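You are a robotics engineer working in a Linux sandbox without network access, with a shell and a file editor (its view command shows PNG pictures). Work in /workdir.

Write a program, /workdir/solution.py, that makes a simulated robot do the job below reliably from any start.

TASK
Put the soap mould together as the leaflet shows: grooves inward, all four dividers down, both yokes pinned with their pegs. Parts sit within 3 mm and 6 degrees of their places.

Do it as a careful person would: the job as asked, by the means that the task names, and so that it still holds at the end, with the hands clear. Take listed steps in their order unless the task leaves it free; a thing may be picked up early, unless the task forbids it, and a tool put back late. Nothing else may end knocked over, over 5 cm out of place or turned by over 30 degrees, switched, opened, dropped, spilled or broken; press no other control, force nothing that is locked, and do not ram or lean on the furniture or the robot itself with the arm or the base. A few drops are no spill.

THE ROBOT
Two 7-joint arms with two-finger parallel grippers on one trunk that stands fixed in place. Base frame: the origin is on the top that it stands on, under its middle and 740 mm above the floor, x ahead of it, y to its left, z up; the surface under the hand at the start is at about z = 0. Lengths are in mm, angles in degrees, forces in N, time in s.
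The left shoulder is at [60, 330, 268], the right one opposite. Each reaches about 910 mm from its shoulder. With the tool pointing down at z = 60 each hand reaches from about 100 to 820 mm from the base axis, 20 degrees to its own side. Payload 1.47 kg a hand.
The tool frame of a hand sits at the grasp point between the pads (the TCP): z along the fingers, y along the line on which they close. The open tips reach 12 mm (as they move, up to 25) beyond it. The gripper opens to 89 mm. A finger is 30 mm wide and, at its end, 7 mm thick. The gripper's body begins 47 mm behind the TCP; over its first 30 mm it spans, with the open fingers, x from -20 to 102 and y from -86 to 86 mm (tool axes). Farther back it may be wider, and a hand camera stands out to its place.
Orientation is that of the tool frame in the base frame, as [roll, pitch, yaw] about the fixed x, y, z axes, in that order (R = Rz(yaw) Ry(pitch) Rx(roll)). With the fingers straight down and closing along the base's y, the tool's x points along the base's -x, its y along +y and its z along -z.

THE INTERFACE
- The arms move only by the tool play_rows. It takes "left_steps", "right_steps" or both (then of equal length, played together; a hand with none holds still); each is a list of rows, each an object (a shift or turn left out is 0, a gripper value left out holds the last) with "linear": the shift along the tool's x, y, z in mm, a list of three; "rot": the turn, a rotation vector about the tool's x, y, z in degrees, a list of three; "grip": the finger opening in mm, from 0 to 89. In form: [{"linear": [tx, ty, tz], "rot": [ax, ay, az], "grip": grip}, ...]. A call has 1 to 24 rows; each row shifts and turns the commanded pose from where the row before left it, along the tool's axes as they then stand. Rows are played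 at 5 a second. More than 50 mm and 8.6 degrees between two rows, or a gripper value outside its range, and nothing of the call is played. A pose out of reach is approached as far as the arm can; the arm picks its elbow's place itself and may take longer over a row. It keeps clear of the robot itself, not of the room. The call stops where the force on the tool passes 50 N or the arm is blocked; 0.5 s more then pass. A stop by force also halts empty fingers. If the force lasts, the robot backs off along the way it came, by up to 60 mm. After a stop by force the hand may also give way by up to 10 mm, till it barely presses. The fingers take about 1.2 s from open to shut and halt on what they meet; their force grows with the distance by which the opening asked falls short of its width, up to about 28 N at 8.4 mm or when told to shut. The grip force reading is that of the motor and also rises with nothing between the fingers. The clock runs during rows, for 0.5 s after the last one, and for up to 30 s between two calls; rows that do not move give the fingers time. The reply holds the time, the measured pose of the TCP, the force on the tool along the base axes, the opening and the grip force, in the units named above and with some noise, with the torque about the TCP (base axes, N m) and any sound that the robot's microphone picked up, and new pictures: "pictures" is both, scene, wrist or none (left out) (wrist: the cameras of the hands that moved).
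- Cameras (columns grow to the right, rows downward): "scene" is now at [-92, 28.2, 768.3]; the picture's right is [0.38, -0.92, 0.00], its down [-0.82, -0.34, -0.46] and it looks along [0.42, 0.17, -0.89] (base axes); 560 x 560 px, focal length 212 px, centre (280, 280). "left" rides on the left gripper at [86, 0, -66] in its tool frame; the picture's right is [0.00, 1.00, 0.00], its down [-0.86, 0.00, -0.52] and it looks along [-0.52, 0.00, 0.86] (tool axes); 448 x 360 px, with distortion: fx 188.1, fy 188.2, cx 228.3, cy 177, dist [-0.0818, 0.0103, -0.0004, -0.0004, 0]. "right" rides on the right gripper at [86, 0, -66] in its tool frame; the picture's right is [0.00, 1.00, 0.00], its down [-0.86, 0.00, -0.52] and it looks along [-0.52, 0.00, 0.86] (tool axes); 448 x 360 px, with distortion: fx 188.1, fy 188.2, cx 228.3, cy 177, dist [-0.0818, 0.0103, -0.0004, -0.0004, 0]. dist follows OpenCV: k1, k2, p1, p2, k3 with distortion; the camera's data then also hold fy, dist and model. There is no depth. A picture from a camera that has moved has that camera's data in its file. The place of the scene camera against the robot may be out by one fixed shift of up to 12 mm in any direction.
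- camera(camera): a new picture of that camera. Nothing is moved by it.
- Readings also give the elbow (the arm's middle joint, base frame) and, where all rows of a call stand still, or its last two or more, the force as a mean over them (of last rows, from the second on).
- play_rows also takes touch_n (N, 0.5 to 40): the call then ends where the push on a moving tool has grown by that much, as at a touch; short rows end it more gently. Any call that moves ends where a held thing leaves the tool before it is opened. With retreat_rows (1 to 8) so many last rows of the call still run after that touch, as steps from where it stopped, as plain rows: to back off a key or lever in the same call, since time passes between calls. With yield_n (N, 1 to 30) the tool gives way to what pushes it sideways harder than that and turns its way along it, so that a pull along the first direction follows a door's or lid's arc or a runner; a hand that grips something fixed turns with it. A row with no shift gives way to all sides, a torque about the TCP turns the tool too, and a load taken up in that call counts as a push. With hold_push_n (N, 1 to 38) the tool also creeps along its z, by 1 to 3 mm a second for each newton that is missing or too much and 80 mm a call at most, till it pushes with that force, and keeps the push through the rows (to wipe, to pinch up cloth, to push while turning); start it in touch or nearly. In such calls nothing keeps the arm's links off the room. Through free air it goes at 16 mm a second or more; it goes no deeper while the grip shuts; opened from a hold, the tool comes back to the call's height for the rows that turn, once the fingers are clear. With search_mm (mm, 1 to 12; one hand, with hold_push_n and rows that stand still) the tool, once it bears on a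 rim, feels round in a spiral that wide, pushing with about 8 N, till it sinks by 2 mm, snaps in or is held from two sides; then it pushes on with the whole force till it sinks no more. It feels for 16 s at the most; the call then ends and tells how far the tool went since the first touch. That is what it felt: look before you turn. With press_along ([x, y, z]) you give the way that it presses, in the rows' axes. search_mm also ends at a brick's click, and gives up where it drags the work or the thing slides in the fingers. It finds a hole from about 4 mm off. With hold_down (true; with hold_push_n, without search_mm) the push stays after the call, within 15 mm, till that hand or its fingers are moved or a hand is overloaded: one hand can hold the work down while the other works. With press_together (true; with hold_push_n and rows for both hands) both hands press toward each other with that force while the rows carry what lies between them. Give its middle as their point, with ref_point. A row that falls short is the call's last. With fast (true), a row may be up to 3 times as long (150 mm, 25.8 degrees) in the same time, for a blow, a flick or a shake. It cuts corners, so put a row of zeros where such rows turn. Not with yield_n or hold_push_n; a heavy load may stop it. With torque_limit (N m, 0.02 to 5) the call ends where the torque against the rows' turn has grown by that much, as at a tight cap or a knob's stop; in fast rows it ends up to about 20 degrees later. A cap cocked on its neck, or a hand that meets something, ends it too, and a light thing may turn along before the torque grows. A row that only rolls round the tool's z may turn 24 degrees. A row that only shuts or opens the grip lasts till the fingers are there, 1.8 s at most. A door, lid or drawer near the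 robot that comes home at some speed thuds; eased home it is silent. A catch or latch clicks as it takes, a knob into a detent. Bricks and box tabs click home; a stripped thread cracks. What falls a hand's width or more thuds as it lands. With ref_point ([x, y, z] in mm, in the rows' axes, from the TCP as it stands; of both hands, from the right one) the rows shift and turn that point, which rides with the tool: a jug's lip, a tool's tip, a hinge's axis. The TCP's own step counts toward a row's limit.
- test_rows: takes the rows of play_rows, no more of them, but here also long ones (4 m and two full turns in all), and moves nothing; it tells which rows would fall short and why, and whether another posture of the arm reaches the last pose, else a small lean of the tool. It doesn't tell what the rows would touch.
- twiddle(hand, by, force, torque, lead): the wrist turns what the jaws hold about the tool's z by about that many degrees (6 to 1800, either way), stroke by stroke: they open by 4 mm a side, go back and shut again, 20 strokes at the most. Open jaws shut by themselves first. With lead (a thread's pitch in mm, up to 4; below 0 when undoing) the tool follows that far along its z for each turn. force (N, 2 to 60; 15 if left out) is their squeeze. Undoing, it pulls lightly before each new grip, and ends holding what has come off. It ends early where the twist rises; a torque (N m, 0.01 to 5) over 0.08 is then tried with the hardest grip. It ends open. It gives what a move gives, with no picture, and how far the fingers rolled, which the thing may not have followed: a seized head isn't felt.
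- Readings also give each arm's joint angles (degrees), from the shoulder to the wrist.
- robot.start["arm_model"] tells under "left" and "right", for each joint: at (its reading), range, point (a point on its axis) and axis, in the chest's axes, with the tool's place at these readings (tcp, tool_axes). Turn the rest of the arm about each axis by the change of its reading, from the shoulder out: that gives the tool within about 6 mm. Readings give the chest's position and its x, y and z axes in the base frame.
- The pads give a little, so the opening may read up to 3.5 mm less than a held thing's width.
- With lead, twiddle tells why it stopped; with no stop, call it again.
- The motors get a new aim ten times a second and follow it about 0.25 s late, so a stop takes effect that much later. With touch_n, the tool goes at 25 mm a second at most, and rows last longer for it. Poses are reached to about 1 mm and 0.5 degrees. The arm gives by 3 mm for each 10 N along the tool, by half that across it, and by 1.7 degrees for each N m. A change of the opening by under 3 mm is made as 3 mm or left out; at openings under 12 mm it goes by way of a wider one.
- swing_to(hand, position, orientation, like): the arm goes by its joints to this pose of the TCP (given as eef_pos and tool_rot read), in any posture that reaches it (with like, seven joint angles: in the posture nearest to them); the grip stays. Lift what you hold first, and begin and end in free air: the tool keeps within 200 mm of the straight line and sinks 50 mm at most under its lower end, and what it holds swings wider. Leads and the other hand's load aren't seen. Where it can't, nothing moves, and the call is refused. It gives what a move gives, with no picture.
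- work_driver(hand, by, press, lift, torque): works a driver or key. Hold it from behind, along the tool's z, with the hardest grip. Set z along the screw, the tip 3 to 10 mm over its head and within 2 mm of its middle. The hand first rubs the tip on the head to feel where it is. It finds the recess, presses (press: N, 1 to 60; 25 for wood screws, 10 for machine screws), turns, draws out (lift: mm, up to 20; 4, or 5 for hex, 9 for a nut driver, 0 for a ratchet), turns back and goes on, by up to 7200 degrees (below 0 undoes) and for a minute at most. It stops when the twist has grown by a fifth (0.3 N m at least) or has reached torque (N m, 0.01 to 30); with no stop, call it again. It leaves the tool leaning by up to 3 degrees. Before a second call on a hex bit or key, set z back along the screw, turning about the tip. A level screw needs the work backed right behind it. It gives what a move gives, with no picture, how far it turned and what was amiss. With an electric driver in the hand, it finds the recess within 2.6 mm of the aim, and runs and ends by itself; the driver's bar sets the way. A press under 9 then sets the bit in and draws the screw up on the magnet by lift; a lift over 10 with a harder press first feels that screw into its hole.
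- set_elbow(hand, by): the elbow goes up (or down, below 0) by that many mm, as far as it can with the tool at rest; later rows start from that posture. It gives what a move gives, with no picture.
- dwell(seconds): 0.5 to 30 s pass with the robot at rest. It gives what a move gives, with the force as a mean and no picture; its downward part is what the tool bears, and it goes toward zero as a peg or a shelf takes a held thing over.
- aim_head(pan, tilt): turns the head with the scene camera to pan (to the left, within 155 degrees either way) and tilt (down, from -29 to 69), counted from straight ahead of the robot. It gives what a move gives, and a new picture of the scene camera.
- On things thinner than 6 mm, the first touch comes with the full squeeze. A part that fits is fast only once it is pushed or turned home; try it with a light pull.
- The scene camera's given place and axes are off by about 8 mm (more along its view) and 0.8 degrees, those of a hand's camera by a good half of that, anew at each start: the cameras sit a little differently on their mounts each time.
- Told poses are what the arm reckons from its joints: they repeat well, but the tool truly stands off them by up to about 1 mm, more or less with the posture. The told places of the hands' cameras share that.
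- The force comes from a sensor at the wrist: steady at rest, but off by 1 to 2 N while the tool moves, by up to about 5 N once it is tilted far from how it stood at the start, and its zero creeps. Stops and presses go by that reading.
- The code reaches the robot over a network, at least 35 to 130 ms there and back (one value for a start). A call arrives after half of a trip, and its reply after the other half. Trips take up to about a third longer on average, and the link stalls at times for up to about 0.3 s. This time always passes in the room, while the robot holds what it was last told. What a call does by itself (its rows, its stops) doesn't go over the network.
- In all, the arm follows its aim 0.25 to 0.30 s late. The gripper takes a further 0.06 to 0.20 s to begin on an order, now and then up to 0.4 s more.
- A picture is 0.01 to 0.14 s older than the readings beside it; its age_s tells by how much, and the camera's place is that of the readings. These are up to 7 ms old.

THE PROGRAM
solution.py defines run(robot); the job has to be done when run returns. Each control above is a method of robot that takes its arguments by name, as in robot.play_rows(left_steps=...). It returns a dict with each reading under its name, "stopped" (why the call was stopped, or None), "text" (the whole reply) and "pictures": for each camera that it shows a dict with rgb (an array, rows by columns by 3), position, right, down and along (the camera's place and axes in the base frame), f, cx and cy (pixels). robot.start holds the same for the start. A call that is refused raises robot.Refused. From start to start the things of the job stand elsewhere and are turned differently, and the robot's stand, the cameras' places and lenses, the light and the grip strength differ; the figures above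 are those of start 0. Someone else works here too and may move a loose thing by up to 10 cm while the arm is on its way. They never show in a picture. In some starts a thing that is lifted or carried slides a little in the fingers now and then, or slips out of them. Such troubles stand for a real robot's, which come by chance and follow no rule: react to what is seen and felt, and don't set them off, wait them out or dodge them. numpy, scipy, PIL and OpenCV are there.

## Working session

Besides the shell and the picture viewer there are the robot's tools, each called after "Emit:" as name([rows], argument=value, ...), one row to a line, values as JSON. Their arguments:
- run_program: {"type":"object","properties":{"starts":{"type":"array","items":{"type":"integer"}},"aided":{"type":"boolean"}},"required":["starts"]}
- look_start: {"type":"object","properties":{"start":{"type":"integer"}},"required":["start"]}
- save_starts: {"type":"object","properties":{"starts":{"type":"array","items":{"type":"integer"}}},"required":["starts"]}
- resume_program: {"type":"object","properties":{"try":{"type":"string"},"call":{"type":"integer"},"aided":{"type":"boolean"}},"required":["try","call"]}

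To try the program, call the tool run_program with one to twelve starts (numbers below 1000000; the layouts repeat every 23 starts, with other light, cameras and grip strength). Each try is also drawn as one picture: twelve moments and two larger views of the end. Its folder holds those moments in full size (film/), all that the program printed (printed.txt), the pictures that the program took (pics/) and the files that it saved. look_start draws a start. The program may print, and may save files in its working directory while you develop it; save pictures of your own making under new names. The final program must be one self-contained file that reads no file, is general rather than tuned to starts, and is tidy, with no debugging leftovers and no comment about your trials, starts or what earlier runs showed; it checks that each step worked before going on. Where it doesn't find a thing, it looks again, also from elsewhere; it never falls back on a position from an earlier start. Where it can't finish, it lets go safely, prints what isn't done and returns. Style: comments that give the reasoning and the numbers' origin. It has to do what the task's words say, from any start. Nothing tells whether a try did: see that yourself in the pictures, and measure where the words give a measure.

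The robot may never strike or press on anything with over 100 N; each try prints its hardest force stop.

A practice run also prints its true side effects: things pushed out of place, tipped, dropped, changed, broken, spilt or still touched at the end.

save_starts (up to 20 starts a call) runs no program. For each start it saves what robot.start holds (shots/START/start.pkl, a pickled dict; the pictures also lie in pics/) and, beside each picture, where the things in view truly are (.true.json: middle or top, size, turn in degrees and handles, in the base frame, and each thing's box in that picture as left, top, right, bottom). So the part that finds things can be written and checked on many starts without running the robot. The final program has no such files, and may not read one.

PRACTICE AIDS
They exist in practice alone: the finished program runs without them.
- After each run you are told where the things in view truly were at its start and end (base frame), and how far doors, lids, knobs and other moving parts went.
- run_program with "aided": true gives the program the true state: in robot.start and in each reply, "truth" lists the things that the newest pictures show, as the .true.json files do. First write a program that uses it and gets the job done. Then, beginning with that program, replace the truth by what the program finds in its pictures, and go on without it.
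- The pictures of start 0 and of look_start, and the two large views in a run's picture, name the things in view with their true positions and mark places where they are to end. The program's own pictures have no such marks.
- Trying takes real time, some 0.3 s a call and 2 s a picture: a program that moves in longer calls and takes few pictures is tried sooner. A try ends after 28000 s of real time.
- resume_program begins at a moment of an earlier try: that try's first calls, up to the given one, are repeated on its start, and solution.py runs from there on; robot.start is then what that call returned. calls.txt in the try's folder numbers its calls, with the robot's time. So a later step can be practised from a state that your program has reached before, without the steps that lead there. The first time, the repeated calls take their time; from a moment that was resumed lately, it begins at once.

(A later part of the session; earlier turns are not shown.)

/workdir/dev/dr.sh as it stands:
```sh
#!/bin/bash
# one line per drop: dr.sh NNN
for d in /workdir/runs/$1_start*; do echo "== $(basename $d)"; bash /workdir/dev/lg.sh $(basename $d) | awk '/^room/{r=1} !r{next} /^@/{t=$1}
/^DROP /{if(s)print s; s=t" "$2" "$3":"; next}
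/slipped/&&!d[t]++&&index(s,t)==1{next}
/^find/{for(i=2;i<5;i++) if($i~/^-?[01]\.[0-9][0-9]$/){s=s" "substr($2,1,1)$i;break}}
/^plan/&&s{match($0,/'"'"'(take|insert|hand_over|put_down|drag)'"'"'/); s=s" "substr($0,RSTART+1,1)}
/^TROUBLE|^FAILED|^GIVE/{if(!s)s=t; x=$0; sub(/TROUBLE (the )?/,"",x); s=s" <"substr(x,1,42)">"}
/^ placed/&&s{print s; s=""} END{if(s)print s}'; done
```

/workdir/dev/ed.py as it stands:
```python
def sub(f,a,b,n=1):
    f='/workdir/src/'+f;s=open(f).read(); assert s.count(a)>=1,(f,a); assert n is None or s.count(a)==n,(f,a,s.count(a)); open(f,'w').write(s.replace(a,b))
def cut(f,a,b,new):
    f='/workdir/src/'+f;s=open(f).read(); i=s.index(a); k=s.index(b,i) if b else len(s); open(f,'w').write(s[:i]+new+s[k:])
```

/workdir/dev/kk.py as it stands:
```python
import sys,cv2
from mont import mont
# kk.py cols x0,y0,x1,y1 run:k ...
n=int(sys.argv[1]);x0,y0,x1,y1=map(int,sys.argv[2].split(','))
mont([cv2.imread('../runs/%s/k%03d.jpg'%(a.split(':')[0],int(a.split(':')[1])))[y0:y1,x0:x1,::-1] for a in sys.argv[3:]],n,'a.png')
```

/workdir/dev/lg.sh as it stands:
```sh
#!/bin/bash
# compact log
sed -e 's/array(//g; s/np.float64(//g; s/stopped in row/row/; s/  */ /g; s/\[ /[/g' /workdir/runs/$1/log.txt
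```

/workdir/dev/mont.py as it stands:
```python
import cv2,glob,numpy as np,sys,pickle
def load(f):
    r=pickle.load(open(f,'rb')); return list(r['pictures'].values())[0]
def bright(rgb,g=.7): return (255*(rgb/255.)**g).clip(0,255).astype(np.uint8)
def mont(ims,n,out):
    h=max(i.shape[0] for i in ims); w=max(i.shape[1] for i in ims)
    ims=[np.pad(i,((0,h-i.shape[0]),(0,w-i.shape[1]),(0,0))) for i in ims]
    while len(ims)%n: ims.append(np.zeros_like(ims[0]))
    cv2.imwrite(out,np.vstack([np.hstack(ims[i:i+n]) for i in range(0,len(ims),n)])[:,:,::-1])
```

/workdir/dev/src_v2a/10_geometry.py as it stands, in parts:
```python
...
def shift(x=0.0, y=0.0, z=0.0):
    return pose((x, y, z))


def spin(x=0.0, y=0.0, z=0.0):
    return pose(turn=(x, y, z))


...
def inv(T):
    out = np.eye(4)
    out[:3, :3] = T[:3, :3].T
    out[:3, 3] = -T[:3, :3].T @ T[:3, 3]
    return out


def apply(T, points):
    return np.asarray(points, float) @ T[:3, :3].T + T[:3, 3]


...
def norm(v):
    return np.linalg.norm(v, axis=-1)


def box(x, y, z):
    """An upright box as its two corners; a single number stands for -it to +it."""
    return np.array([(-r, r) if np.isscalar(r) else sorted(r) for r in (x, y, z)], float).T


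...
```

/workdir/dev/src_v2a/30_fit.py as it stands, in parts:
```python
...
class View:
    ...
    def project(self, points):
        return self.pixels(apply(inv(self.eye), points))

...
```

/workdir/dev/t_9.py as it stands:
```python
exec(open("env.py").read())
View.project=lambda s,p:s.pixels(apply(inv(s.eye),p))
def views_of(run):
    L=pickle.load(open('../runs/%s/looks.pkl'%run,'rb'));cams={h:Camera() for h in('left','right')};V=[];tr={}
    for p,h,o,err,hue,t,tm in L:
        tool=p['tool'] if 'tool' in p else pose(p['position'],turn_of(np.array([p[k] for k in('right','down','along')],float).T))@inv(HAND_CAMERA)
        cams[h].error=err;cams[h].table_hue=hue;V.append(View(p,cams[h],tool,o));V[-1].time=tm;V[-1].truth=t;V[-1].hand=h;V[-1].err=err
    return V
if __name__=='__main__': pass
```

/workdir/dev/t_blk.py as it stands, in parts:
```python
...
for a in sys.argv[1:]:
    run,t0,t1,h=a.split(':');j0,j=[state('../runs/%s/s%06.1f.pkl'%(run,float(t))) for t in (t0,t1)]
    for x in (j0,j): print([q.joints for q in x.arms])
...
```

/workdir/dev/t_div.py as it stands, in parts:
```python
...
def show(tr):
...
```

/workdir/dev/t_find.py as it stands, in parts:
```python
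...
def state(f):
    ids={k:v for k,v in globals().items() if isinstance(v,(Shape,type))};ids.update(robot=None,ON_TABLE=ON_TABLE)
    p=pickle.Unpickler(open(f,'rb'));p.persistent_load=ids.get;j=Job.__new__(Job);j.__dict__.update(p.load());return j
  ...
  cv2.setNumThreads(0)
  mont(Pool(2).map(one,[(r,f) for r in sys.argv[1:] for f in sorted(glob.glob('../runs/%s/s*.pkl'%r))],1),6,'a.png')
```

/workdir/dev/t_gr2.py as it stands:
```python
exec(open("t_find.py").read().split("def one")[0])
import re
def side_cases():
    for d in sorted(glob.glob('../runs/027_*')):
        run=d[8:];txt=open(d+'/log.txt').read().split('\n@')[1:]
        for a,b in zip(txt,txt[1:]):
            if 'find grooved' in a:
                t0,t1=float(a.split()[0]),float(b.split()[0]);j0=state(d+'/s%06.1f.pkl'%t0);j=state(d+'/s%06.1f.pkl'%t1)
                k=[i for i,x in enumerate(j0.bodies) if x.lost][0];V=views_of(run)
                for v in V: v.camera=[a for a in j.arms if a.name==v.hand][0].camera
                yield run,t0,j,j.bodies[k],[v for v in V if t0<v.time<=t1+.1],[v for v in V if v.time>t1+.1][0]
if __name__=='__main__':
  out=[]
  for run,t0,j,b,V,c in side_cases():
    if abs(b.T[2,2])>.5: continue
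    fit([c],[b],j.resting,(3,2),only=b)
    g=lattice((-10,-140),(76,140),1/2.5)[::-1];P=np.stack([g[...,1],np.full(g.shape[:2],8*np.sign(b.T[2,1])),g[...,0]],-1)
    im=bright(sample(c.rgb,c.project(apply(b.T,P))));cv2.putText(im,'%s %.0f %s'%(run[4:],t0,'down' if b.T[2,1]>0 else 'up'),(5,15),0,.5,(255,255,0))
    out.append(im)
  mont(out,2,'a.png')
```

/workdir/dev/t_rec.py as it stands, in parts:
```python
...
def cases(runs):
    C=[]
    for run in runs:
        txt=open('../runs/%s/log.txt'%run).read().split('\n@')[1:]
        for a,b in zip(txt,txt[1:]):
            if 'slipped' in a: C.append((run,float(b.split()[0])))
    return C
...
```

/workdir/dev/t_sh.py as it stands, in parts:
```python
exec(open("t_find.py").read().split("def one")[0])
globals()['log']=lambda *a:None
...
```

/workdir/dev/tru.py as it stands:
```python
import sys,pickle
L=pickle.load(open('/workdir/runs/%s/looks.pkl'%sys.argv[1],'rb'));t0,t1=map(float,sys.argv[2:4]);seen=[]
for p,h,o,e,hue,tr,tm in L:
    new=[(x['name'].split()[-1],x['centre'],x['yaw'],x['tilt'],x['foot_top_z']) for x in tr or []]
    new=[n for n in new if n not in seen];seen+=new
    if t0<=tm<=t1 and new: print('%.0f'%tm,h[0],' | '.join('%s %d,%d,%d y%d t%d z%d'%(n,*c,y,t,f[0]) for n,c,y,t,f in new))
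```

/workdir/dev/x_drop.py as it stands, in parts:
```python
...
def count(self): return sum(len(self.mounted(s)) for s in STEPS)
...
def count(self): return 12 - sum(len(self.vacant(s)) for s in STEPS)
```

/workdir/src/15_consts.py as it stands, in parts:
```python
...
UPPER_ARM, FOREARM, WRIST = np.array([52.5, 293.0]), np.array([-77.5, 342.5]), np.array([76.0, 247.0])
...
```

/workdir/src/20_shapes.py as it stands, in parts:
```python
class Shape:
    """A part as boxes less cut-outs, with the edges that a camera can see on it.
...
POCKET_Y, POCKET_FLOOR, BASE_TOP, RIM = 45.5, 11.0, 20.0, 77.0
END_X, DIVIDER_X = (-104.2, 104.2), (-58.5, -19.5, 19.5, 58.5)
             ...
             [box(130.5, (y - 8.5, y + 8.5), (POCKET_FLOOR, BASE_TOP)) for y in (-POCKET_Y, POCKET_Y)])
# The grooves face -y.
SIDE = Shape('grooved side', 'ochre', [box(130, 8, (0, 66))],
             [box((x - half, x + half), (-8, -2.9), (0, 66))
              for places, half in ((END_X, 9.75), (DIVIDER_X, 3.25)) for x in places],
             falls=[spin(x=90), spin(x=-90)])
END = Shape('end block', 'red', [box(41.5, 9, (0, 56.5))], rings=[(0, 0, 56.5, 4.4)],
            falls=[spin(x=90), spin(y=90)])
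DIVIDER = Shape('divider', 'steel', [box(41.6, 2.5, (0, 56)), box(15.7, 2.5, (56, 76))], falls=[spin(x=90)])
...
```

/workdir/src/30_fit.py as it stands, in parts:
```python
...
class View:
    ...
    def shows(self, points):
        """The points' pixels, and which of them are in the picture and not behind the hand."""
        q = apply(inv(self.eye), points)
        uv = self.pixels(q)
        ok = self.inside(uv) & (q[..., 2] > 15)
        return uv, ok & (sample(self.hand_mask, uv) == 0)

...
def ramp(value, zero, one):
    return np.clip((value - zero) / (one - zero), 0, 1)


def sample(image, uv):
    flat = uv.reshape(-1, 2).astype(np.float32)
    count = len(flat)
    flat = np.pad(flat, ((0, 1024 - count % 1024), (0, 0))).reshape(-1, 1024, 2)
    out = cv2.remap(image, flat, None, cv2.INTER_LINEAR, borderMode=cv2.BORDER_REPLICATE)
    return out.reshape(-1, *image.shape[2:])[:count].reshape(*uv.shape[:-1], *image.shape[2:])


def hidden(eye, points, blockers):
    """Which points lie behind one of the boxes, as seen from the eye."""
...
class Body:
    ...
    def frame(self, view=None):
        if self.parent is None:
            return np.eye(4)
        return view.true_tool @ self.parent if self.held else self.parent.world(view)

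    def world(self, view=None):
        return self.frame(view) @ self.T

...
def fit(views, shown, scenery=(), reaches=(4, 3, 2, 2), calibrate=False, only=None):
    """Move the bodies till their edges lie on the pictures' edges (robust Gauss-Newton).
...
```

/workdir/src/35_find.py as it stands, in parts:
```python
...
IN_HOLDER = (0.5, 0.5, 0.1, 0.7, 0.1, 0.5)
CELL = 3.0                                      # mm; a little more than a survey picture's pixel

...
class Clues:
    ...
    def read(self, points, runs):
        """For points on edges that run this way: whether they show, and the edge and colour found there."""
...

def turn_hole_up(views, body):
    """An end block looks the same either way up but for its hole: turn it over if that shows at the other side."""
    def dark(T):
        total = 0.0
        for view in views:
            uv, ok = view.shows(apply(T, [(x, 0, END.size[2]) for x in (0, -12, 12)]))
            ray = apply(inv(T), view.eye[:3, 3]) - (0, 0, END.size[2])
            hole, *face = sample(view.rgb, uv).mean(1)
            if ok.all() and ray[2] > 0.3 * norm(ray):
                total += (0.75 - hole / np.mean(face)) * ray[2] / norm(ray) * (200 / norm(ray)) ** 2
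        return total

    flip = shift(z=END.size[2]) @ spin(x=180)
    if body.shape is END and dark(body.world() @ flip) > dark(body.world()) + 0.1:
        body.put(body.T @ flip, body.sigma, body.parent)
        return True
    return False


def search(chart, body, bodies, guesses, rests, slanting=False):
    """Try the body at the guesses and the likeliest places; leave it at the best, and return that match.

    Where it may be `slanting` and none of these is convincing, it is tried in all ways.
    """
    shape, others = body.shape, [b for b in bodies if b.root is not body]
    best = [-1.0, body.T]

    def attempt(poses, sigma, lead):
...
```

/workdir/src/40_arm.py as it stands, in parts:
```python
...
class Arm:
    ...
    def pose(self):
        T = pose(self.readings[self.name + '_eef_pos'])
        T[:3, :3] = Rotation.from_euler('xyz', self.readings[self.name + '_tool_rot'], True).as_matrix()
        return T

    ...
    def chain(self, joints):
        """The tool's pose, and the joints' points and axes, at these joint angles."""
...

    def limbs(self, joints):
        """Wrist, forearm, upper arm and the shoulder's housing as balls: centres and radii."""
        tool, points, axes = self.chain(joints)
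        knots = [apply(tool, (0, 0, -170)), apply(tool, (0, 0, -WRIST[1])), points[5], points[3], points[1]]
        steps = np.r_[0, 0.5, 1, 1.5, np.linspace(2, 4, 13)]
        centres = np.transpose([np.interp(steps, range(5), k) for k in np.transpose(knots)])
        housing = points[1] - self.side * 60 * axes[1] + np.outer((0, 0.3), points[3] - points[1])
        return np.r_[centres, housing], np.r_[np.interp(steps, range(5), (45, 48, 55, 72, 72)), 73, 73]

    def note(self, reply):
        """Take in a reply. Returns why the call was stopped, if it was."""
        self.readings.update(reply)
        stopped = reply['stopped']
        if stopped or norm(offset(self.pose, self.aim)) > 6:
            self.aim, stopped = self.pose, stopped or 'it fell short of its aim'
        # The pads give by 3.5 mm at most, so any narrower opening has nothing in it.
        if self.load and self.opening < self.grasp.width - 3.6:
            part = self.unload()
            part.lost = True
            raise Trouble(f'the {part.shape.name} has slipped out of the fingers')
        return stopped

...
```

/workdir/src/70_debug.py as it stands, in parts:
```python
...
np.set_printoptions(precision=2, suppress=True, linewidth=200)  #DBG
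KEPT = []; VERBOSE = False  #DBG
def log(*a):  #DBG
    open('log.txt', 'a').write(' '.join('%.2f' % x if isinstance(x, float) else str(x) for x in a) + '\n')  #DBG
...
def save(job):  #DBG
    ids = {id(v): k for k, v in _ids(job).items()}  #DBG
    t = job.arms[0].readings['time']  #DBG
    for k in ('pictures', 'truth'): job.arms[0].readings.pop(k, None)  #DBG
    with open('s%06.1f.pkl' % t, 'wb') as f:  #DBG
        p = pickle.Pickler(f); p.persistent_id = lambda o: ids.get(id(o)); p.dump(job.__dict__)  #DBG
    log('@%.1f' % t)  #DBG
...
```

```bash
cd /workdir/dev; cat ed.py; cat > e1.py <<'E'
exec(open('ed.py').read())
sub('20','''# The grooves face -y.
SIDE = Shape('grooved side', 'ochre', [box(130, 8, (0, 66))],
             [box((x - half, x + half), (-8, -2.9), (0, 66))
              for places, half in ((END_X, 9.75), (DIVIDER_X, 3.25)) for x in places],
             falls=[spin(x=90), spin(x=-90)])
END = Shape('end block', 'red', [box(41.5, 9, (0, 56.5))], rings=[(0, 0, 56.5, 4.4)],
            falls=[spin(x=90), spin(y=90)])''','''# The grooves face -y, and end where the side goes into its pocket.
SIDE = Shape('grooved side', 'ochre', [box(130, 8, (0, 66))],
             [box((x - half, x + half), (-8, -2.9), (BASE_TOP - POCKET_FLOOR, 66))
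              for places, half in ((END_X, 9.75), (DIVIDER_X, 3.25)) for x in places],
             falls=[spin(x=90), spin(x=-90), spin(x=180)])
END = Shape('end block', 'red', [box(41.5, 9, (0, 56.5))], rings=[(0, 0, 56.5, 4.4)],
            falls=[spin(x=90), spin(y=90), spin(x=180)])''')
cut('35','def turn_hole_up','def search','''def marks_seen(views, body, turn, scenery):
    """Above zero if the pictures have grooves or a hole where the turned body would, below if they have plain wood."""
    spots, normals = np.array(MARKS[body.shape], float).swapaxes(0, 1)
    rows = spots[:, None] + np.outer(np.arange(-14, 15), (1, 0, 0))
    total = 0.0
    for view in views:
        T, eye = body.world(view) @ turn, view.eye[:3, 3]
        points, rays = apply(T, rows), apply(inv(T), eye) - spots
        uv, ok = view.shows(points)
        blockers = [(b.world(view), b.shape.boxes) for b in scenery if b is not body]
        ok = ok.all(1) & ~hidden(eye, points.reshape(-1, 3), blockers).reshape(ok.shape).any(1)
        # A mark differs from the wood 11 mm to either side of it, which a shadow's edge does not.
        profile = np.log(sample(cv2.GaussianBlur(view.rgb, (0, 0), 0.6), uv) + 10)
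        middle = profile[:, 11:-11]
        contrast = np.minimum(norm(middle - profile[:, :-22]), norm(middle - profile[:, 22:])).max(1)
        weight = ok * ramp((rays * normals).sum(1) / norm(rays), 0.15, 0.6) * np.minimum(1, (250 / norm(rays)) ** 2)
        STAT.append((contrast, weight))  #DBG
        total += weight @ (2 * ramp(contrast, 0.05, 0.25) - 1)
    return total


def right_way(views, body, scenery):
    """The half turn, if any, that a side or end block needs for its grooves or hole to be where they show."""
    if body.shape not in MARKS:
        return None
    middle = shift(z=body.shape.size[2] / 2)
    turns = [middle @ pose(turn=turn) @ inv(middle) for turn in [(0, 0, 0), *180 * np.eye(3)]]
    seen = [marks_seen(views, body, turn, scenery) for turn in turns]
    log('  marks', np.array(seen))  #DBG
    return turns[np.argmax(seen)] if max(seen) > seen[0] + 0.3 else None


''')
sub('35','CELL = 3.0 ','''# Only these tell which way round a side or an end block is: spots, each with the way that it faces.
MARKS = {SIDE: [mark for x in DIVIDER_X for mark in (((x, -5.5, 66), (0, 0, 1)), ((x, -8, 62), (0, -1, 0)), ((x, -8, 33), (0, -1, 0)))],
         END: [((0, 0, 56.5), (0, 0, 1))]}
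CELL = 3.0 ''')
sub('70','KEPT = [];','STAT = []; KEPT = [];')
E
python e1.py
cat > t_mk.py <<'E'
exec(open("t_gr2.py").read().split("if __name__")[0].replace("'find grooved' in a","KEY in a"))
KEY=sys.argv[1]
globals()['log']=lambda *a:print(a[1],end=' ')
for run,t0,j,b,V,c in side_cases():
    print(run[4:],t0,b.T[2,:3].round(1),end=' ')
    right_way(V,b,j.resting);fit([c],[b],j.resting,(3,2),only=b);right_way([c],b,j.resting);print()
E
OMP_NUM_THREADS=1 python t_mk.py 'find grooved';OMP_NUM_THREADS=1 python t_mk.py 'find end'
```

```text
def sub(f,a,b,n=1):
    f='/workdir/src/'+f;s=open(f).read(); assert s.count(a)>=1,(f,a); assert n is None or s.count(a)==n,(f,a,s.count(a)); open(f,'w').write(s.replace(a,b))
def cut(f,a,b,new):
    f='/workdir/src/'+f;s=open(f).read(); i=s.index(a); k=s.index(b,i) if b else len(s); open(f,'w').write(s[:i]+new+s[k:])
start12 120.5 [ 0.1 -0.  -1. ] start12 386.5 [-0.  1. -0.] Traceback (most recent call last):
  File "/workdir/dev/e1.py", line 2, in <module>
    sub('20','''# The grooves face -y.
    ~~~^^^^^^^^^^^^^^^^^^^^^^^^^^^^^^^
    SIDE = Shape('grooved side', 'ochre', [box(130, 8, (0, 66))],
    ^^^^^^^^^^^^^^^^^^^^^^^^^^^^^^^^^^^^^^^^^^^^^^^^^^^^^^^^^^^^^
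    ...<9 lines>...
    END = Shape('end block', 'red', [box(41.5, 9, (0, 56.5))], rings=[(0, 0, 56.5, 4.4)],
    ^^^^^^^^^^^^^^^^^^^^^^^^^^^^^^^^^^^^^^^^^^^^^^^^^^^^^^^^^^^^^^^^^^^^^^^^^^^^^^^^^^^^^
                falls=[spin(x=90), spin(y=90), spin(x=180)])''')
                ^^^^^^^^^^^^^^^^^^^^^^^^^^^^^^^^^^^^^^^^^^^^^^^^
  File "<string>", line 2, in sub
FileNotFoundError: [Errno 2] No such file or directory: '/workdir/src/20'
Traceback (most recent call last):
  File "/workdir/dev/t_mk.py", line 6, in <module>
    right_way(V,b,j.resting);fit([c],[b],j.resting,(3,2),only=b);right_way([c],b,j.resting);print()
    ^^^^^^^^^
NameError: name 'right_way' is not defined
Traceback (most recent call last):
  File "/workdir/dev/t_mk.py", line 6, in <module>
    right_way(V,b,j.resting);fit([c],[b],j.resting,(3,2),only=b);right_way([c],b,j.resting);print()
    ^^^^^^^^^
NameError: name 'right_way' is not defined
```

```bash
cd /workdir/dev; cat > ed.py <<'E'
import glob
def _f(f): return glob.glob('/workdir/src/'+f+'*')[0]
def sub(f,a,b,n=1):
    f=_f(f);s=open(f).read(); assert s.count(a)>=1,(f,a); assert n is None or s.count(a)==n,(f,a,s.count(a)); open(f,'w').write(s.replace(a,b))
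def cut(f,a,b,new):
    f=_f(f);s=open(f).read(); i=s.index(a); k=s.index(b,i) if b else len(s); open(f,'w').write(s[:i]+new+s[k:])
E
rm -rf src_v2b; cp -r ../src src_v2b; python e1.py; OMP_NUM_THREADS=1 python t_mk.py 'find grooved';OMP_NUM_THREADS=1 python t_mk.py 'find end'
```

```text
start12 120.5 [ 0.1 -0.  -1. ] [  1.89 -15.64  17.07  -3.16] [ 0.   -3.97  4.    0.  ] 
start12 238.7 [-0.  1. -0.] [  0.   -13.5    0.11 -10.84] [ 0.   -4.05  0.   -4.66] 
start14 169.8 [0. 1. 0.] [  0.05 -19.13  -1.47 -17.78] [ 0.   -7.84  0.   -7.38] 
start15 115.1 [-0.  0.  1.] [ 12.82  -3.54   0.6  -16.12] [ 4.    0.    0.   -2.08] 
start16 252.9 [-0.4 -0.9  0.1] [31.57 -0.53 -0.69 -1.38] [8.   0.   2.99 0.  ] 
start17 123.8 [0. 0. 1.] [21.04  0.    6.65 -9.75] [0. 0. 0. 0.] 
start17 243.2 [-0.  1. -0.] [  0.21 -17.22   0.   -15.3 ] [ 0.   -6.21  0.   -4.73] 
start2 113.8 [ 0.1  1.  -0. ] [ -0.67 -20.72   1.33 -20.44] [ 0.   -6.03  0.   -6.46] 
start2 243.5 [ 0. -0.  1.] [-10.93  -3.36   7.37 -26.59] [-3.86  0.    0.   -3.88] 
start21 165.3 [ 0.  1. -0.] [ 0.   18.82  0.13  0.92] [0. 6. 0. 0.] 
start4 163.8 [-0.  -1.  -0.2] [ 2.24  1.38 20.    0.  ] [0.89 0.   6.47 0.  ] 
start4 737.1 [ 0. -0.  1.] [-10.43  -2.48   2.71 -16.91] [-3.6   0.    0.   -3.81] 
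start5 154.0 [-0.  1.  0.] [  0.   -17.92  -2.75 -13.3 ] [ 0.   -7.08  0.   -6.38] 
start6 140.0 [0.  1.  0.2] [-0.46  2.23  0.   19.96] [0.   0.65 0.   8.  ] 
start6 192.9 [0.  1.  0.2] [-0.64  2.14  0.   22.69] [0.   0.32 0.   7.43] 
start6 238.8 [0.  1.  0.2] [-0.37  2.26  0.   22.66] [0.   1.21 0.   8.  ] 
start6 379.6 [-0.  0.  1.] [17.27  0.    3.22 -7.06] [ 4.    0.    0.   -1.85] 
start8 120.2 [-0.  1.  0.] [ -0.02 -14.71   0.   -17.36] [ 0.   -7.84  0.   -6.65] 
start8 715.2 [-0.  1.  0.] [  0.   -17.18  -0.68 -16.46] [ 0.   -4.29  0.   -4.91] 
start12 386.5 [-0.  1. -0.] [0.   0.13 0.13 0.  ] [0.   0.01 0.01 0.  ] Traceback (most recent call last):
  File "/workdir/dev/t_mk.py", line 4, in <module>
    for run,t0,j,b,V,c in side_cases():
                          ~~~~~~~~~~^^
  File "<string>", line 11, in side_cases
IndexError: list index out of range
```

```bash
cd /workdir/dev; sed -i 's/\[v for v in V if v.time>t1+.1\]\[0\]/([v for v in V if v.time>t1+.1]+V[-1:])[0]/' t_gr2.py; OMP_NUM_THREADS=1 python t_mk.py 'find end'; bash dr.sh 027 | grep -i "==\|end:" | cut -c1-90 | grep -B1 "end:" | grep -v "^--" | tr '\n' ' ' | sed 's/== /\n/g' | cut -c1-200
```

```text
start12 386.5 [-0.  1. -0.] [0.   0.13 0.13 0.  ] [0.   0.01 0.01 0.  ] 
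start12 529.2 [ 0. -0. -1.] [ 0.   -1.18 -1.18  0.  ] [0. 0. 0. 0.] 
start14 359.1 [0. 0. 1.] [2.95 0.   0.   2.95] [1. 0. 0. 1.] 
start14 458.3 [0. 1. 0.] [0.25 0.   0.   0.25] [ 0.   -0.41 -0.41  0.  ] 
start15 325.5 [ 0. -0.  1.] [3.06 0.   0.   3.06] [1. 0. 0. 1.] 
start16 430.7 [-0.  0.  1.] [3.09 0.   0.   3.09] [1. 0. 0. 1.] 
start16 526.9 [0. 1. 0.] [ 0.   -0.17 -0.17  0.  ] [ 0. -0. -0.  0.] 
start17 414.6 [0. 1. 0.] [0.15 0.25 0.25 0.15] [ 0.   -0.53 -0.53  0.  ] 
start17 548.9 [-0.  1.  0.] [ 0.   -0.73 -0.73  0.  ] [ 0.   -0.53 -0.53  0.  ] 
start2 635.3 [ 0.  1. -0.] [-0.14  0.15  0.15 -0.14] [0.   0.48 0.48 0.  ] 
start21 337.0 [-0.8  0.6 -0. ] [0.53 0.   0.   0.53] [0. 0. 0. 0.] 
start3 269.9 [-0.  1. -0.] [-0.02  0.24  0.24 -0.02] [0.  0.5 0.5 0. ] 
start5 410.9 [-0.  1. -0.] [-0.04 -0.58 -0.58 -0.04] [0. 0. 0. 0.] 
start6 518.9 [-0.  0.  1.] [2.95 0.   0.   2.95] [1. 0. 0. 1.] 
start8 1184.5 [0. 1. 0.] [ 0.2  -0.06 -0.06  0.2 ] [0. 0. 0. 0.] 

027_start12 @355.5 lift end: e0.79 t h i @522.1 way end: e0.66 p <FAILED no arm can get at the end block> <GIVE UP no arm can get a 
027_start14 @335.6 lift end: e0.89 t i @450.1 way end: e0.90 t h i 
027_start15 @317.3 way end: e0.70 t i 
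027_start16 @407.9 lift end: e0.84 t i @503.5 lift end: e0.86 t p t h i 
027_start17 @514.3 way end: e0.79 t h i 
027_start2 @625.7 way end: e0.92 t <end block does not stand as it did> t h i <end block did not go d 
027_start21 @328.4 way end: e0.82 t i <end block did not go down> p t i <end block did not go down> p  
027_start3 @247.5 lift end: e0.83 t <end block does not stand as it did> t h <end block was not hande 
027_start5 @388.4 lift end: e0.77 t h i 
027_start6 @509.7 way end: e0.85 t i <end block did not go down> p t i <end block did not go down> p  
027_start8 @1176.5 way end: e0.88 t p t i <end block did not go down> p t i <end block did not go dow 
```

```bash
cd /workdir/dev; python kk.py 2 150,50,750,500 027_start3:14 027_start3:15; python tru.py 027_start3 260 400 | cut -c1-200
```

```text
276 l block 426,301,9 y-9 t90 z0
378 l block 329,97,257 y-87 t54 z232
```

View /workdir/dev/a.png

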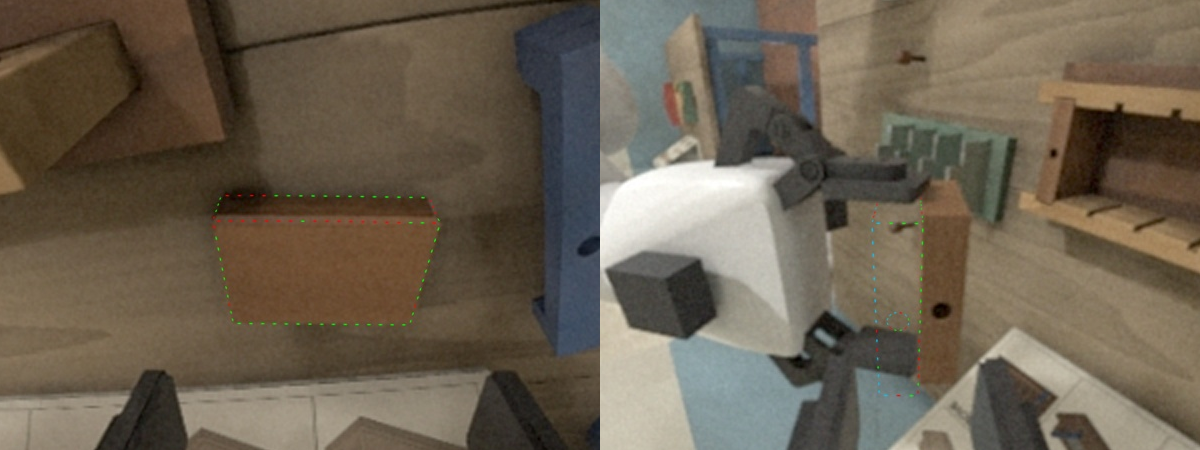

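```bash
cd /workdir; bash dev/lg.sh 027_start15 | awk '/^@421/{r=1} /^@994/{r=0} r' | grep -v "^ k0\| regard\| base\|^grip\| push\|^ down" | cut -c1-150; cd dev; python tru.py 027_start15 421 990 | cut -c1-200
```

```text
@421.3
plan divider 0.36 ('right', 'insert', [280.36, 94.41, 96.54]), [0., -0., -1.]), -3.7912039836625846)) 0s
DROP way divider [296.7 57.65 215. ]
TROUBLE the divider has slipped out of the fingers
@429.8
find divider 0.35 [276.16 53.84 103.55] 174.99 [-0.14 0.26 -0.96] 4
find divider 0.33 [280.29 53.79 103.55] 175.01 [-0.14 0.26 -0.96] 6
find divider 0.31 [280.52 53.71 103.57] 174.94 [-0.14 0.26 -0.96] 10
find divider 0.29 [275.99 53.87 103.53] 175.09 [-0.14 0.26 -0.96] 12
REFUSED right [87.8 -42.8 2.9 105.5 -169.1 -94.7 120.9] [117.24 -57.19 0. 140.63 0. 96.56 -92.76] it found no way there; nothing moved
find divider 0.35 [687.16 465.86 0. ] 151.88 [0. -0. 1.] 20
find divider 0.28 [280.87 53.67 103.58] 175.14 [-0.14 0.26 -0.96] 22
find divider 0.43 [731.93 600.51 0. ] 74.36 [-0. 0. 1.] 30
@777.6
plan divider 0.72 ('right', 'take', [378.74, -173.54, 80.68]), [0., -0., -1.]), 0.8247396557374875)) 1s
check divider holder 0.91 [-0.03 0.01 0.16 -0.03 -0. 0.01]
@819.5
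plan divider 0.37 ('right', 'insert', [279.61, 94.46, 96.7 ]), [0., -0., -1.]), 176.2088623049705)) 0s
 placed divider 0.88 [-19.48 0.6 20. ] [-0.05 0.13 0.51] height 0.28
@856.4
plan divider 1.06 ('right', 'take', [379.62, -223.51, 80.87]), [0., -0., -1.]), 0.897444367638102)) 1s
check divider holder 0.91 [-0.02 -0.08 0.09 -0.03 0. -0.01]
@873.7
plan divider 0.70 ('right', 'insert', [284.19, 173.86, 96.6 ]), [-0., -0., -1.]), 176.36495840978733)) 0s
 placed divider 0.87 [58.39 -0.02 20.03] [0.03 0.25 0.65] height 0.58
@909.8
plan divider 1.10 ('right', 'take', [380.52, -273.5 , 81.07]), [0., -0., -1.]), 1.0054472246858823)) 0s
check divider holder 0.94 [0.03 0.07 0.07 -0.01 -0.01 -0. ]
@927.0
plan divider 0.96 ('right', 'insert', [276.61, 57.2 , 96.45]), [-0., 0., -1.]), 176.27169885349136)) 0s
TROUBLE the divider did not go down
@936.2
plan divider 1.51 ('right', 'insert', [281.62, 134.15, 96.34]), [-0., -0., -1.]), 176.6866470450958)) 0s
 placed divider 0.85 [19.8 -0.19 20. ] [0.05 0.17 0.26] height -0.04
@969.7
plan divider inf None 1s
FAILED no arm can get at the divider
@973.3
plan yoke 1.13 ('left', 'take', [437.82, 426.81, 42.21]), [0., 0., -1.]), -125.04416102092942)) 0s
check yoke 0.97 [-0.22 0.82 0.07 0. -0. 0.07]
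435 r block 274,11,48 y86 t0 z20 | divider 281,54,62 y-91 t90 z20
826 r divider 280,94,158 y85 t0 z119
829 r divider 280,95,126 y86 t0 z88
856 r block 287,218,48 y-94 t0 z20 | divider 281,54,62 y-90 t90 z20 | divider 280,95,58 y86 t0 z20
880 r divider 285,173,158 y86 t0 z120
882 r divider 285,173,125 y87 t0 z87
910 r divider 285,173,58 y87 t0 z20
933 r divider 277,57,157 y87 t1 z119
939 r divider 282,134,157 y87 t0 z119
942 r divider 282,134,126 y87 t0 z88
970 r block 288,219,48 y-94 t0 z20 | divider 282,135,58 y87 t0 z20
```

```bash
cd /workdir; bash dev/lg.sh 027_start16 | awk '/^@1040/{r=1} r' | grep -v "^ k0" | head -48 | cut -c1-150; cd dev; python tru.py 027_start16 1040 1500 | cut -c1-200; cd ..;  bash dev/lg.sh 027_start21 | tail -12 | cut -c1-150; tail -12 runs/027_start21/calls.txt
```

```text
@1040.8
plan divider 2.05 ('left', 'insert', [240.32, 299. , 99.78]), [-0.09, -0.25, -0.97]), 70.15962745437632)) 0s
DROP way divider [307.76 75.94 215. ]
TROUBLE the divider has slipped out of the fingers
@1049.5
find divider 0.25 [400.94 133.1 2.47] -89.32 [-0. 1. -0.] 4
find divider 0.28 [354.21 92.47 2.47] 173.95 [-0. 1. 0.] 6
find divider 0.48 [158.95 104.2 25.65] -9.75 [0.62 -0. 0.78] 10
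@1156.4
plan divider 11.02 ('left', 'take', [111.39, 112.67, 89.42]), [0.39, -0.07, -0.92]), 170.19380421730665)) 6s
check divider 0.33 [-1.67 -5. -0. 0. -0. -1.55]
TROUBLE the divider does not show where it was
@1178.8
find divider 0.51 [158.77 104.18 25.66] -9.76 [0.62 -0. 0.78] 4
find divider 0.53 [158.74 104.26 25.66] -9.71 [0.62 -0. 0.78] 6
@1217.8
plan divider 15.50 ('left', 'take', [112.42, 112.47, 91.89]), [0.15, -0.03, -0.99]), -9.81451419591057)) 29s
check divider 0.61 [-1.27 -0.12 0. -0. -0. 1.58]
grip 4.90 [-0.6 -0.9 -0.1] [-0.69 -0.06 0.61 0.07 0.04 0.04]
@1250.5
plan divider 2.04 ('left', 'insert', [238.37, 293.6 , 102.22]), [0.17, 0.47, -0.87]), -109.82408808940247)) 0s
 regard 0.31 [-0.01 -0.16 -0.65 -0.02 -0.01 0.27]
 base 0.91 [0.3 -0.98 -0. ]
 regard 0.42 [0.03 -0.83 -0.54 -0.5 -0.01 -1.35]
 base 0.73 [0.39 -0.19 -0.03]
 push 0.00
 down row 12 (l [-0.1 -0.6 0.1] 19.21
TROUBLE the divider did not go down
@1286.3
plan divider 5.89 ('left', 'insert', [241.59, 300.72, 102.54]), [-0.16, -0.47, -0.87]), 72.02979217535018)) 0s
 regard 0.47 [-0.03 -0.95 -0.19 -0.72 0.02 -1.15]
 base 0.88 [0.08 0.98 0.07]
 regard 0.49 [-0.02 -1.01 -0.36 -0.73 -0.01 -1.11]
 base 0.72 [-0.04 0.05 -0.08]
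 push 0.20
 down row 12 (l [-1. -0.6 0.1] 19.61
TROUBLE the divider did not go down
@1321.4
plan divider 51.32 ('left', 'put_down', [212.15, 3.78, 82.36]), [-0.25, -0.43, -0.87]), 61.55837265350577)) 16s
put [0.55 -0.48 19.74 -0.19 -0.24 0.12] [-0.2 -1.2 -0.1]
TROUBLE something is in the way of the divider
@1346.0
plan divider 51.90 ('left', 'put_down', [212.2 , -3.76, 82.36]), [-0.25, 0.43, -0.87]), -58.44162734649422)) 33s
put [-0.2 0.26 19.84 -0.2 0.03 0.02] [-0.4 -0.9 0.8]
TROUBLE something is in the way of the divider
@1370.3
plan divider 52.31 ('left', 'put_down', [210.03, 75.65, 82.36]), [0. , 0.5 , -0.87]), -88.44162734649423)) 43s
put [-0.33 1.25 19.94 -0.25 0.04 0.17] [-0.7 -0.3 1.2]
1061 r divider 147,106,40 y-100 t141 z-16
1256 l divider 240,297,138 y158 t180 z100
1259 l divider 240,296,108 y158 t180 z70
1291 l side 310,320,44 y-20 t0 z11 | divider 277,284,58 y160 t0 z20 | divider 240,296,139 y-20 t180 z101
1294 l divider 239,297,107 y-20 t180 z69
plan end block 26.53 ('left', 'insert', [207.54, 328.08, 80.94]), [-0.25, -0.06, -0.96]), 13.807957310340184)) 19s
 regard 0.59 [-0.05 0.43 0.37 -0.11 -0.01 -0.15]
 base 0.72 [-0.6 -1.13 0.5 ]
 k043
 regard 0.64 [-0.01 0.75 0.4 0.24 -0.03 -0.21]
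 base 0.56 [-0.15 0.08 0.01]
 k044
 in 10 [1.28 1.85 1.49] [0.07 0.09 -0.05] [-0.25 1.68 4.33 0.78 0.77 -0.51]
TROUBLE the end block did not go down
FAILED the end block did not go down
GIVE UP the end block did not go down
put [-0.51 0.48 0.54 0.34 -0.05 -0.09] [-0.8 0. 0.9]
666 1570.9 s play_rows
667 1572.9 s play_rows
668 1574.3 s play_rows
669 1576.0 s swing_to
670 1577.8 s swing_to
671 1579.4 s play_rows
672 1582.4 s play_rows
673 1585.8 s play_rows
674 1586.9 s play_rows
675 1588.5 s play_rows
676 1589.9 s play_rows
677 1591.5 s play_rows
```

```bash
cd /workdir; ls runs/027_start21/film; tail -5 runs/027_start21/printed.txt; python - <<'E'
from PIL import Image
im=Image.open('runs/027_start21/film.png');print(im.size);w,h=im.size
im.crop((0,int(h*.55),w,h)).save('dev/a.png')
E
```

```text
00_0s.png
01_39s.png
02_114s.png
03_165s.png
04_246s.png
05_341s.png
06_529s.png
07_736s.png
08_928s.png
09_1087s.png
10_1367s.png
11_1592s.png
Trying again: the end block did not go down.
Trying again: the end block did not go down.
Trying again: the end block did not go down.
Trying again: the end block did not go down.
Not finished: the end block did not go down. Not in place: 2 x end block, 4 x divider, 2 x yoke, 2 x peg.
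(1280, 1000)
```

View /workdir/dev/a.png

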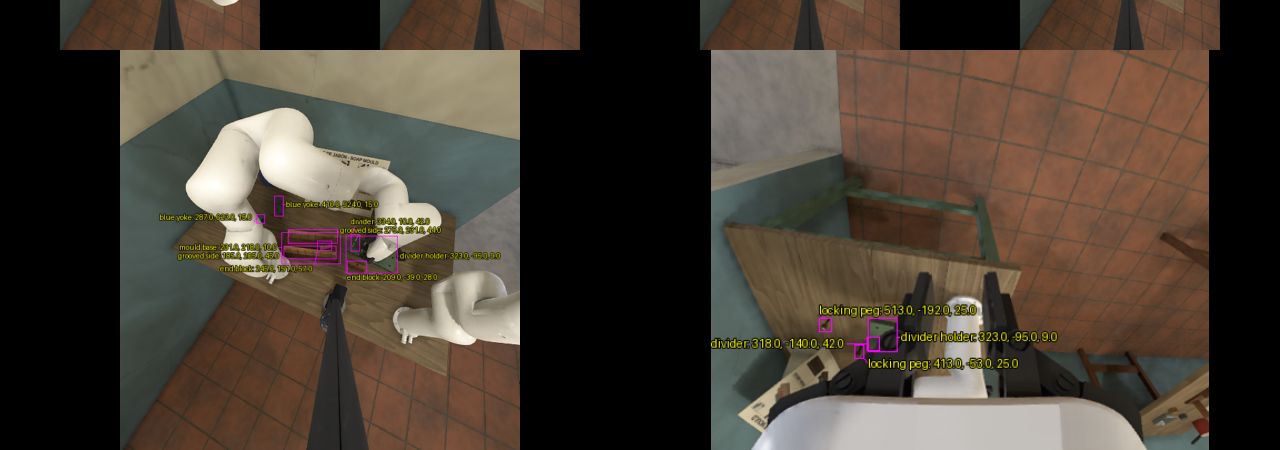

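```bash
cd /workdir/dev; cat > e2.py <<'E'
exec(open('ed.py').read())
cut('40','    def limbs','    def note','''    def limbs(self, joints):
        """The arm as balls, from the wrist to the shoulder: centres and radii."""
        tool, points, axes = self.chain(joints)
        knots = [apply(tool, (0, 0, -170)), apply(tool, (0, 0, -WRIST[1])), points[5], points[3], points[1]]
        steps = np.r_[0, 0.5, 1, 1.5, np.linspace(2, 4, 13)]
        centres = np.transpose([np.interp(steps, range(5), k) for k in np.transpose(knots)])
        radii = np.interp(steps, range(5), (45, 48, 55, 72, 72))
        # The joints' housings stand out sideways: the elbow's away from the other arm, the shoulder's toward it.
        elbow = points[3] + self.side * 75 * axes[3] + np.outer((0, 0.2), points[5] - points[3])
        shoulder = points[1] - self.side * 60 * axes[1] + np.outer((0, 0.3), points[3] - points[1])
        return np.r_[centres[:4], elbow, centres[4:], shoulder], np.r_[radii[:4], 62, 55, radii[4:], 73, 73]

''')
E
python e2.py; cat > t_arm.py <<'E'
exec(open("t_find.py").read().split("def one")[0])
ims=[]
for run,t,k in (('027_start8',192.3,0),('027_start14',230,0),('027_start5',170,0),('027_start3',353.1,0)):
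    fs=sorted(glob.glob('../runs/%s/s*.pkl'%run));V=views_of(run)
    txt=open('../runs/%s/log.txt'%run).read().split('\n@')[1:]
    for a,b in zip(txt,txt[1:]):
        if 'handed' in a:
            t0=float(a.split()[0]);v=[v for v in V if v.time>t0+.2][0];j=state('../runs/%s/s%06.1f.pkl'%(run,float(b.split()[0])))
            o=[x for x in j.arms if x.name!=v.hand][0];im=cv2.resize(bright(v.rgb),None,fx=1.5,fy=1.5)
            C,R=o.limbs(o.joints)
            for c,r in list(zip(C,R))[4:]:
                d=frame(c,np.cross(c-v.eye[:3,3],(0,0,1)),c-v.eye[:3,3]);a_=np.linspace(0,6.3,30)
                P=apply(d,np.c_[r*np.cos(a_),r*np.sin(a_),0*a_])
                if apply(inv(v.eye),P)[:,2].min()>30: cv2.polylines(im,[(v.project(P)*1.5).astype(np.int32)],False,(255,0,0) if r in(62,) else (0,200,0))
            cv2.putText(im,o.name,(5,15),0,.5,(255,255,0));ims.append(im)
print(len(ims));mont(ims[:6],3,'a.png')
E
OMP_NUM_THREADS=1 python t_arm.py; cat ../start0/pics/000_scene.json | head -c 600
```

```text
16
{"position": [-92.0, 28.2, 768.3], "right": [0.3825, -0.924, 0.0], "down": [-0.822, -0.3403, -0.4566], "along": [0.4219, 0.1746, -0.8897], "f": 211.7, "cx": 280.0, "cy": 280.0, "age_s": 0.069}
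```

View /workdir/dev/a.png

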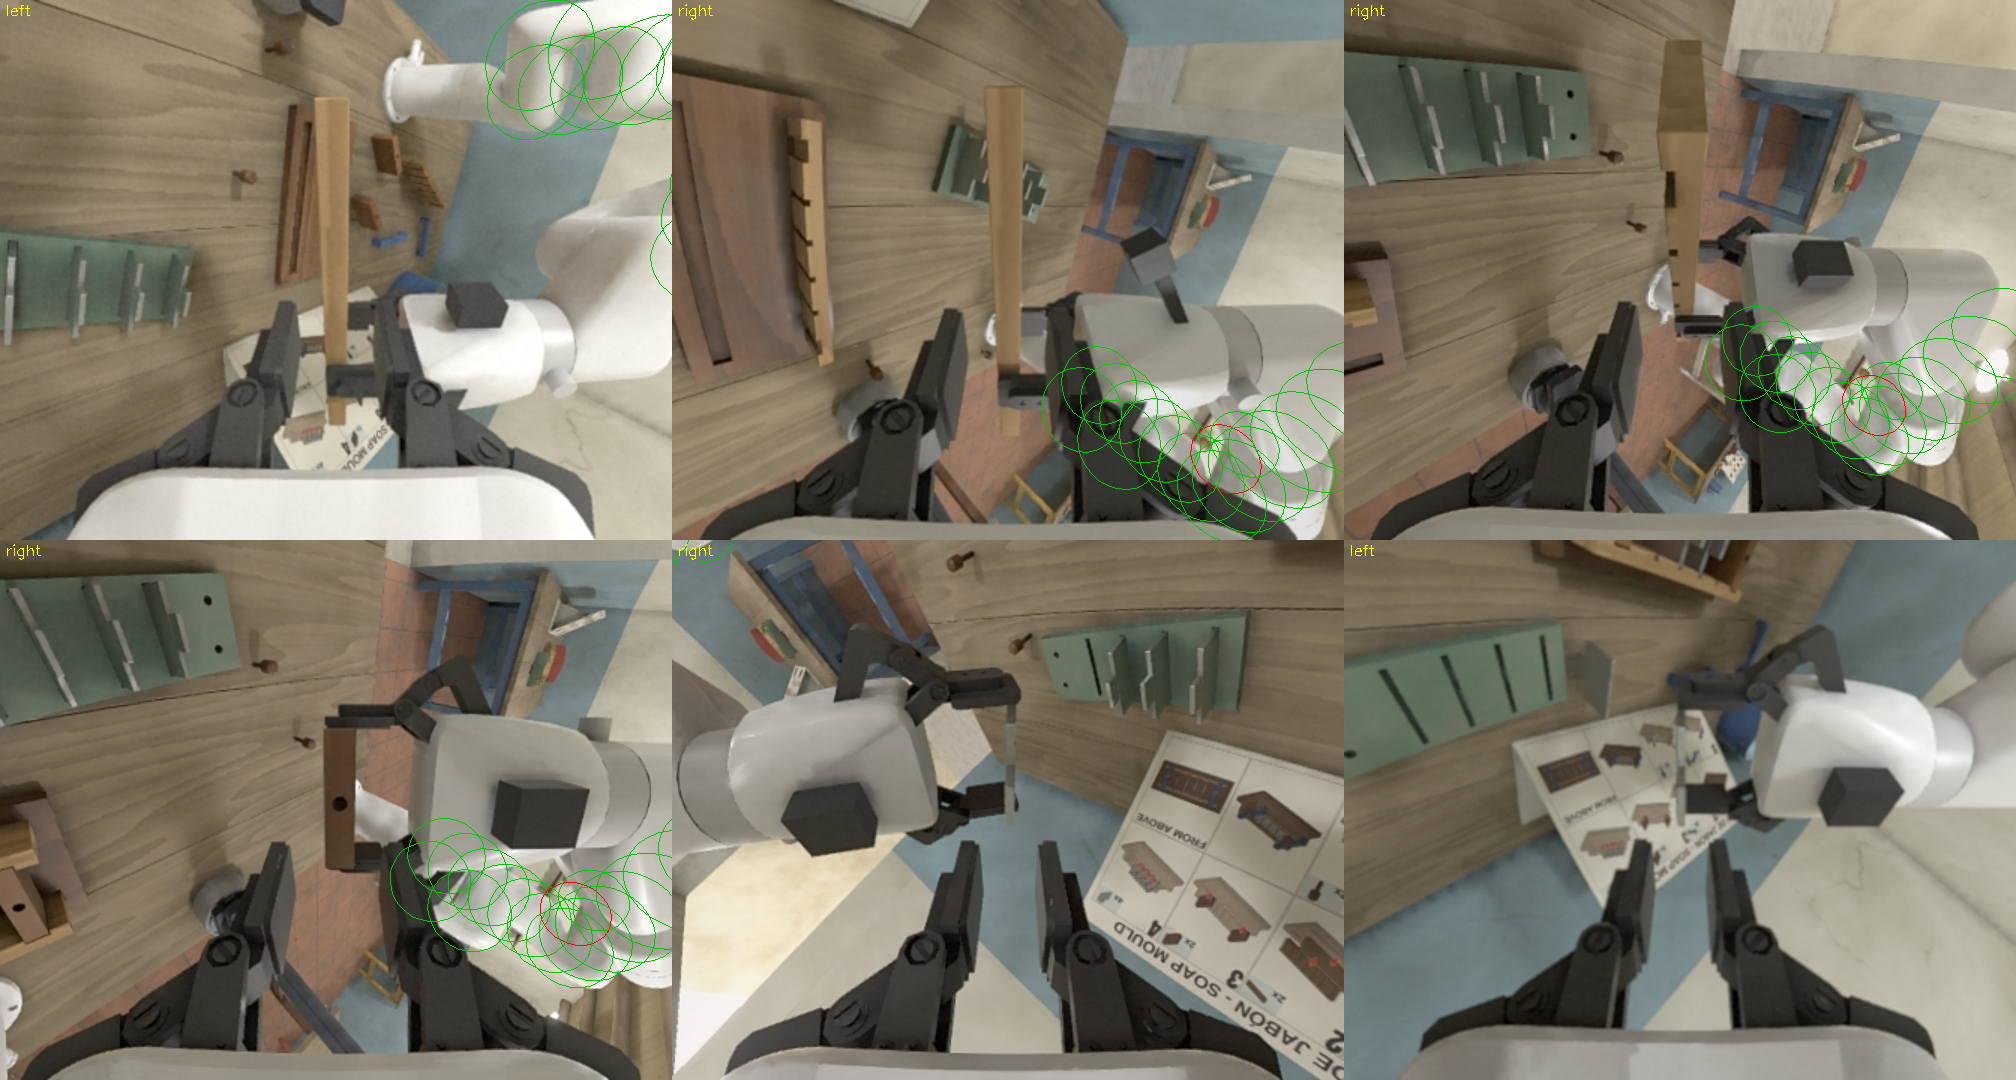

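```bash
cd /workdir/dev; cat > t_arm.py <<'E'
exec(open("t_find.py").read().split("def one")[0])
ims=[]
for s in (0,17):
    st=pickle.load(open('../shots/%d/start.pkl'%s,'rb'));p=st['pictures']['scene'];im=cv2.resize(p['rgb'],None,fx=1.5,fy=1.5)
    R=np.array([p[k] for k in('right','down','along')]);e=np.array(p['position'])
    def pr(P): q=(P-e)@R.T;return q[:,:2]/q[:,2:]*p['f']+280
    for h in('left','right'):
        o=Arm(None,h,st)
        for c,r in list(zip(*o.limbs(o.joints))):
            d=frame(c,np.cross(c-e,(0,0,1)),c-e);a_=np.linspace(0,6.3,30)
            cv2.polylines(im,[(pr(apply(d,np.c_[r*np.cos(a_),r*np.sin(a_),0*a_]))*1.5).astype(np.int32)],False,(255,0,0) if r in(62,55) else (0,200,0))
    ims.append(im)
mont(ims,2,'a.png')
E
OMP_NUM_THREADS=1 python t_arm.py
```

```text
(no output)
```

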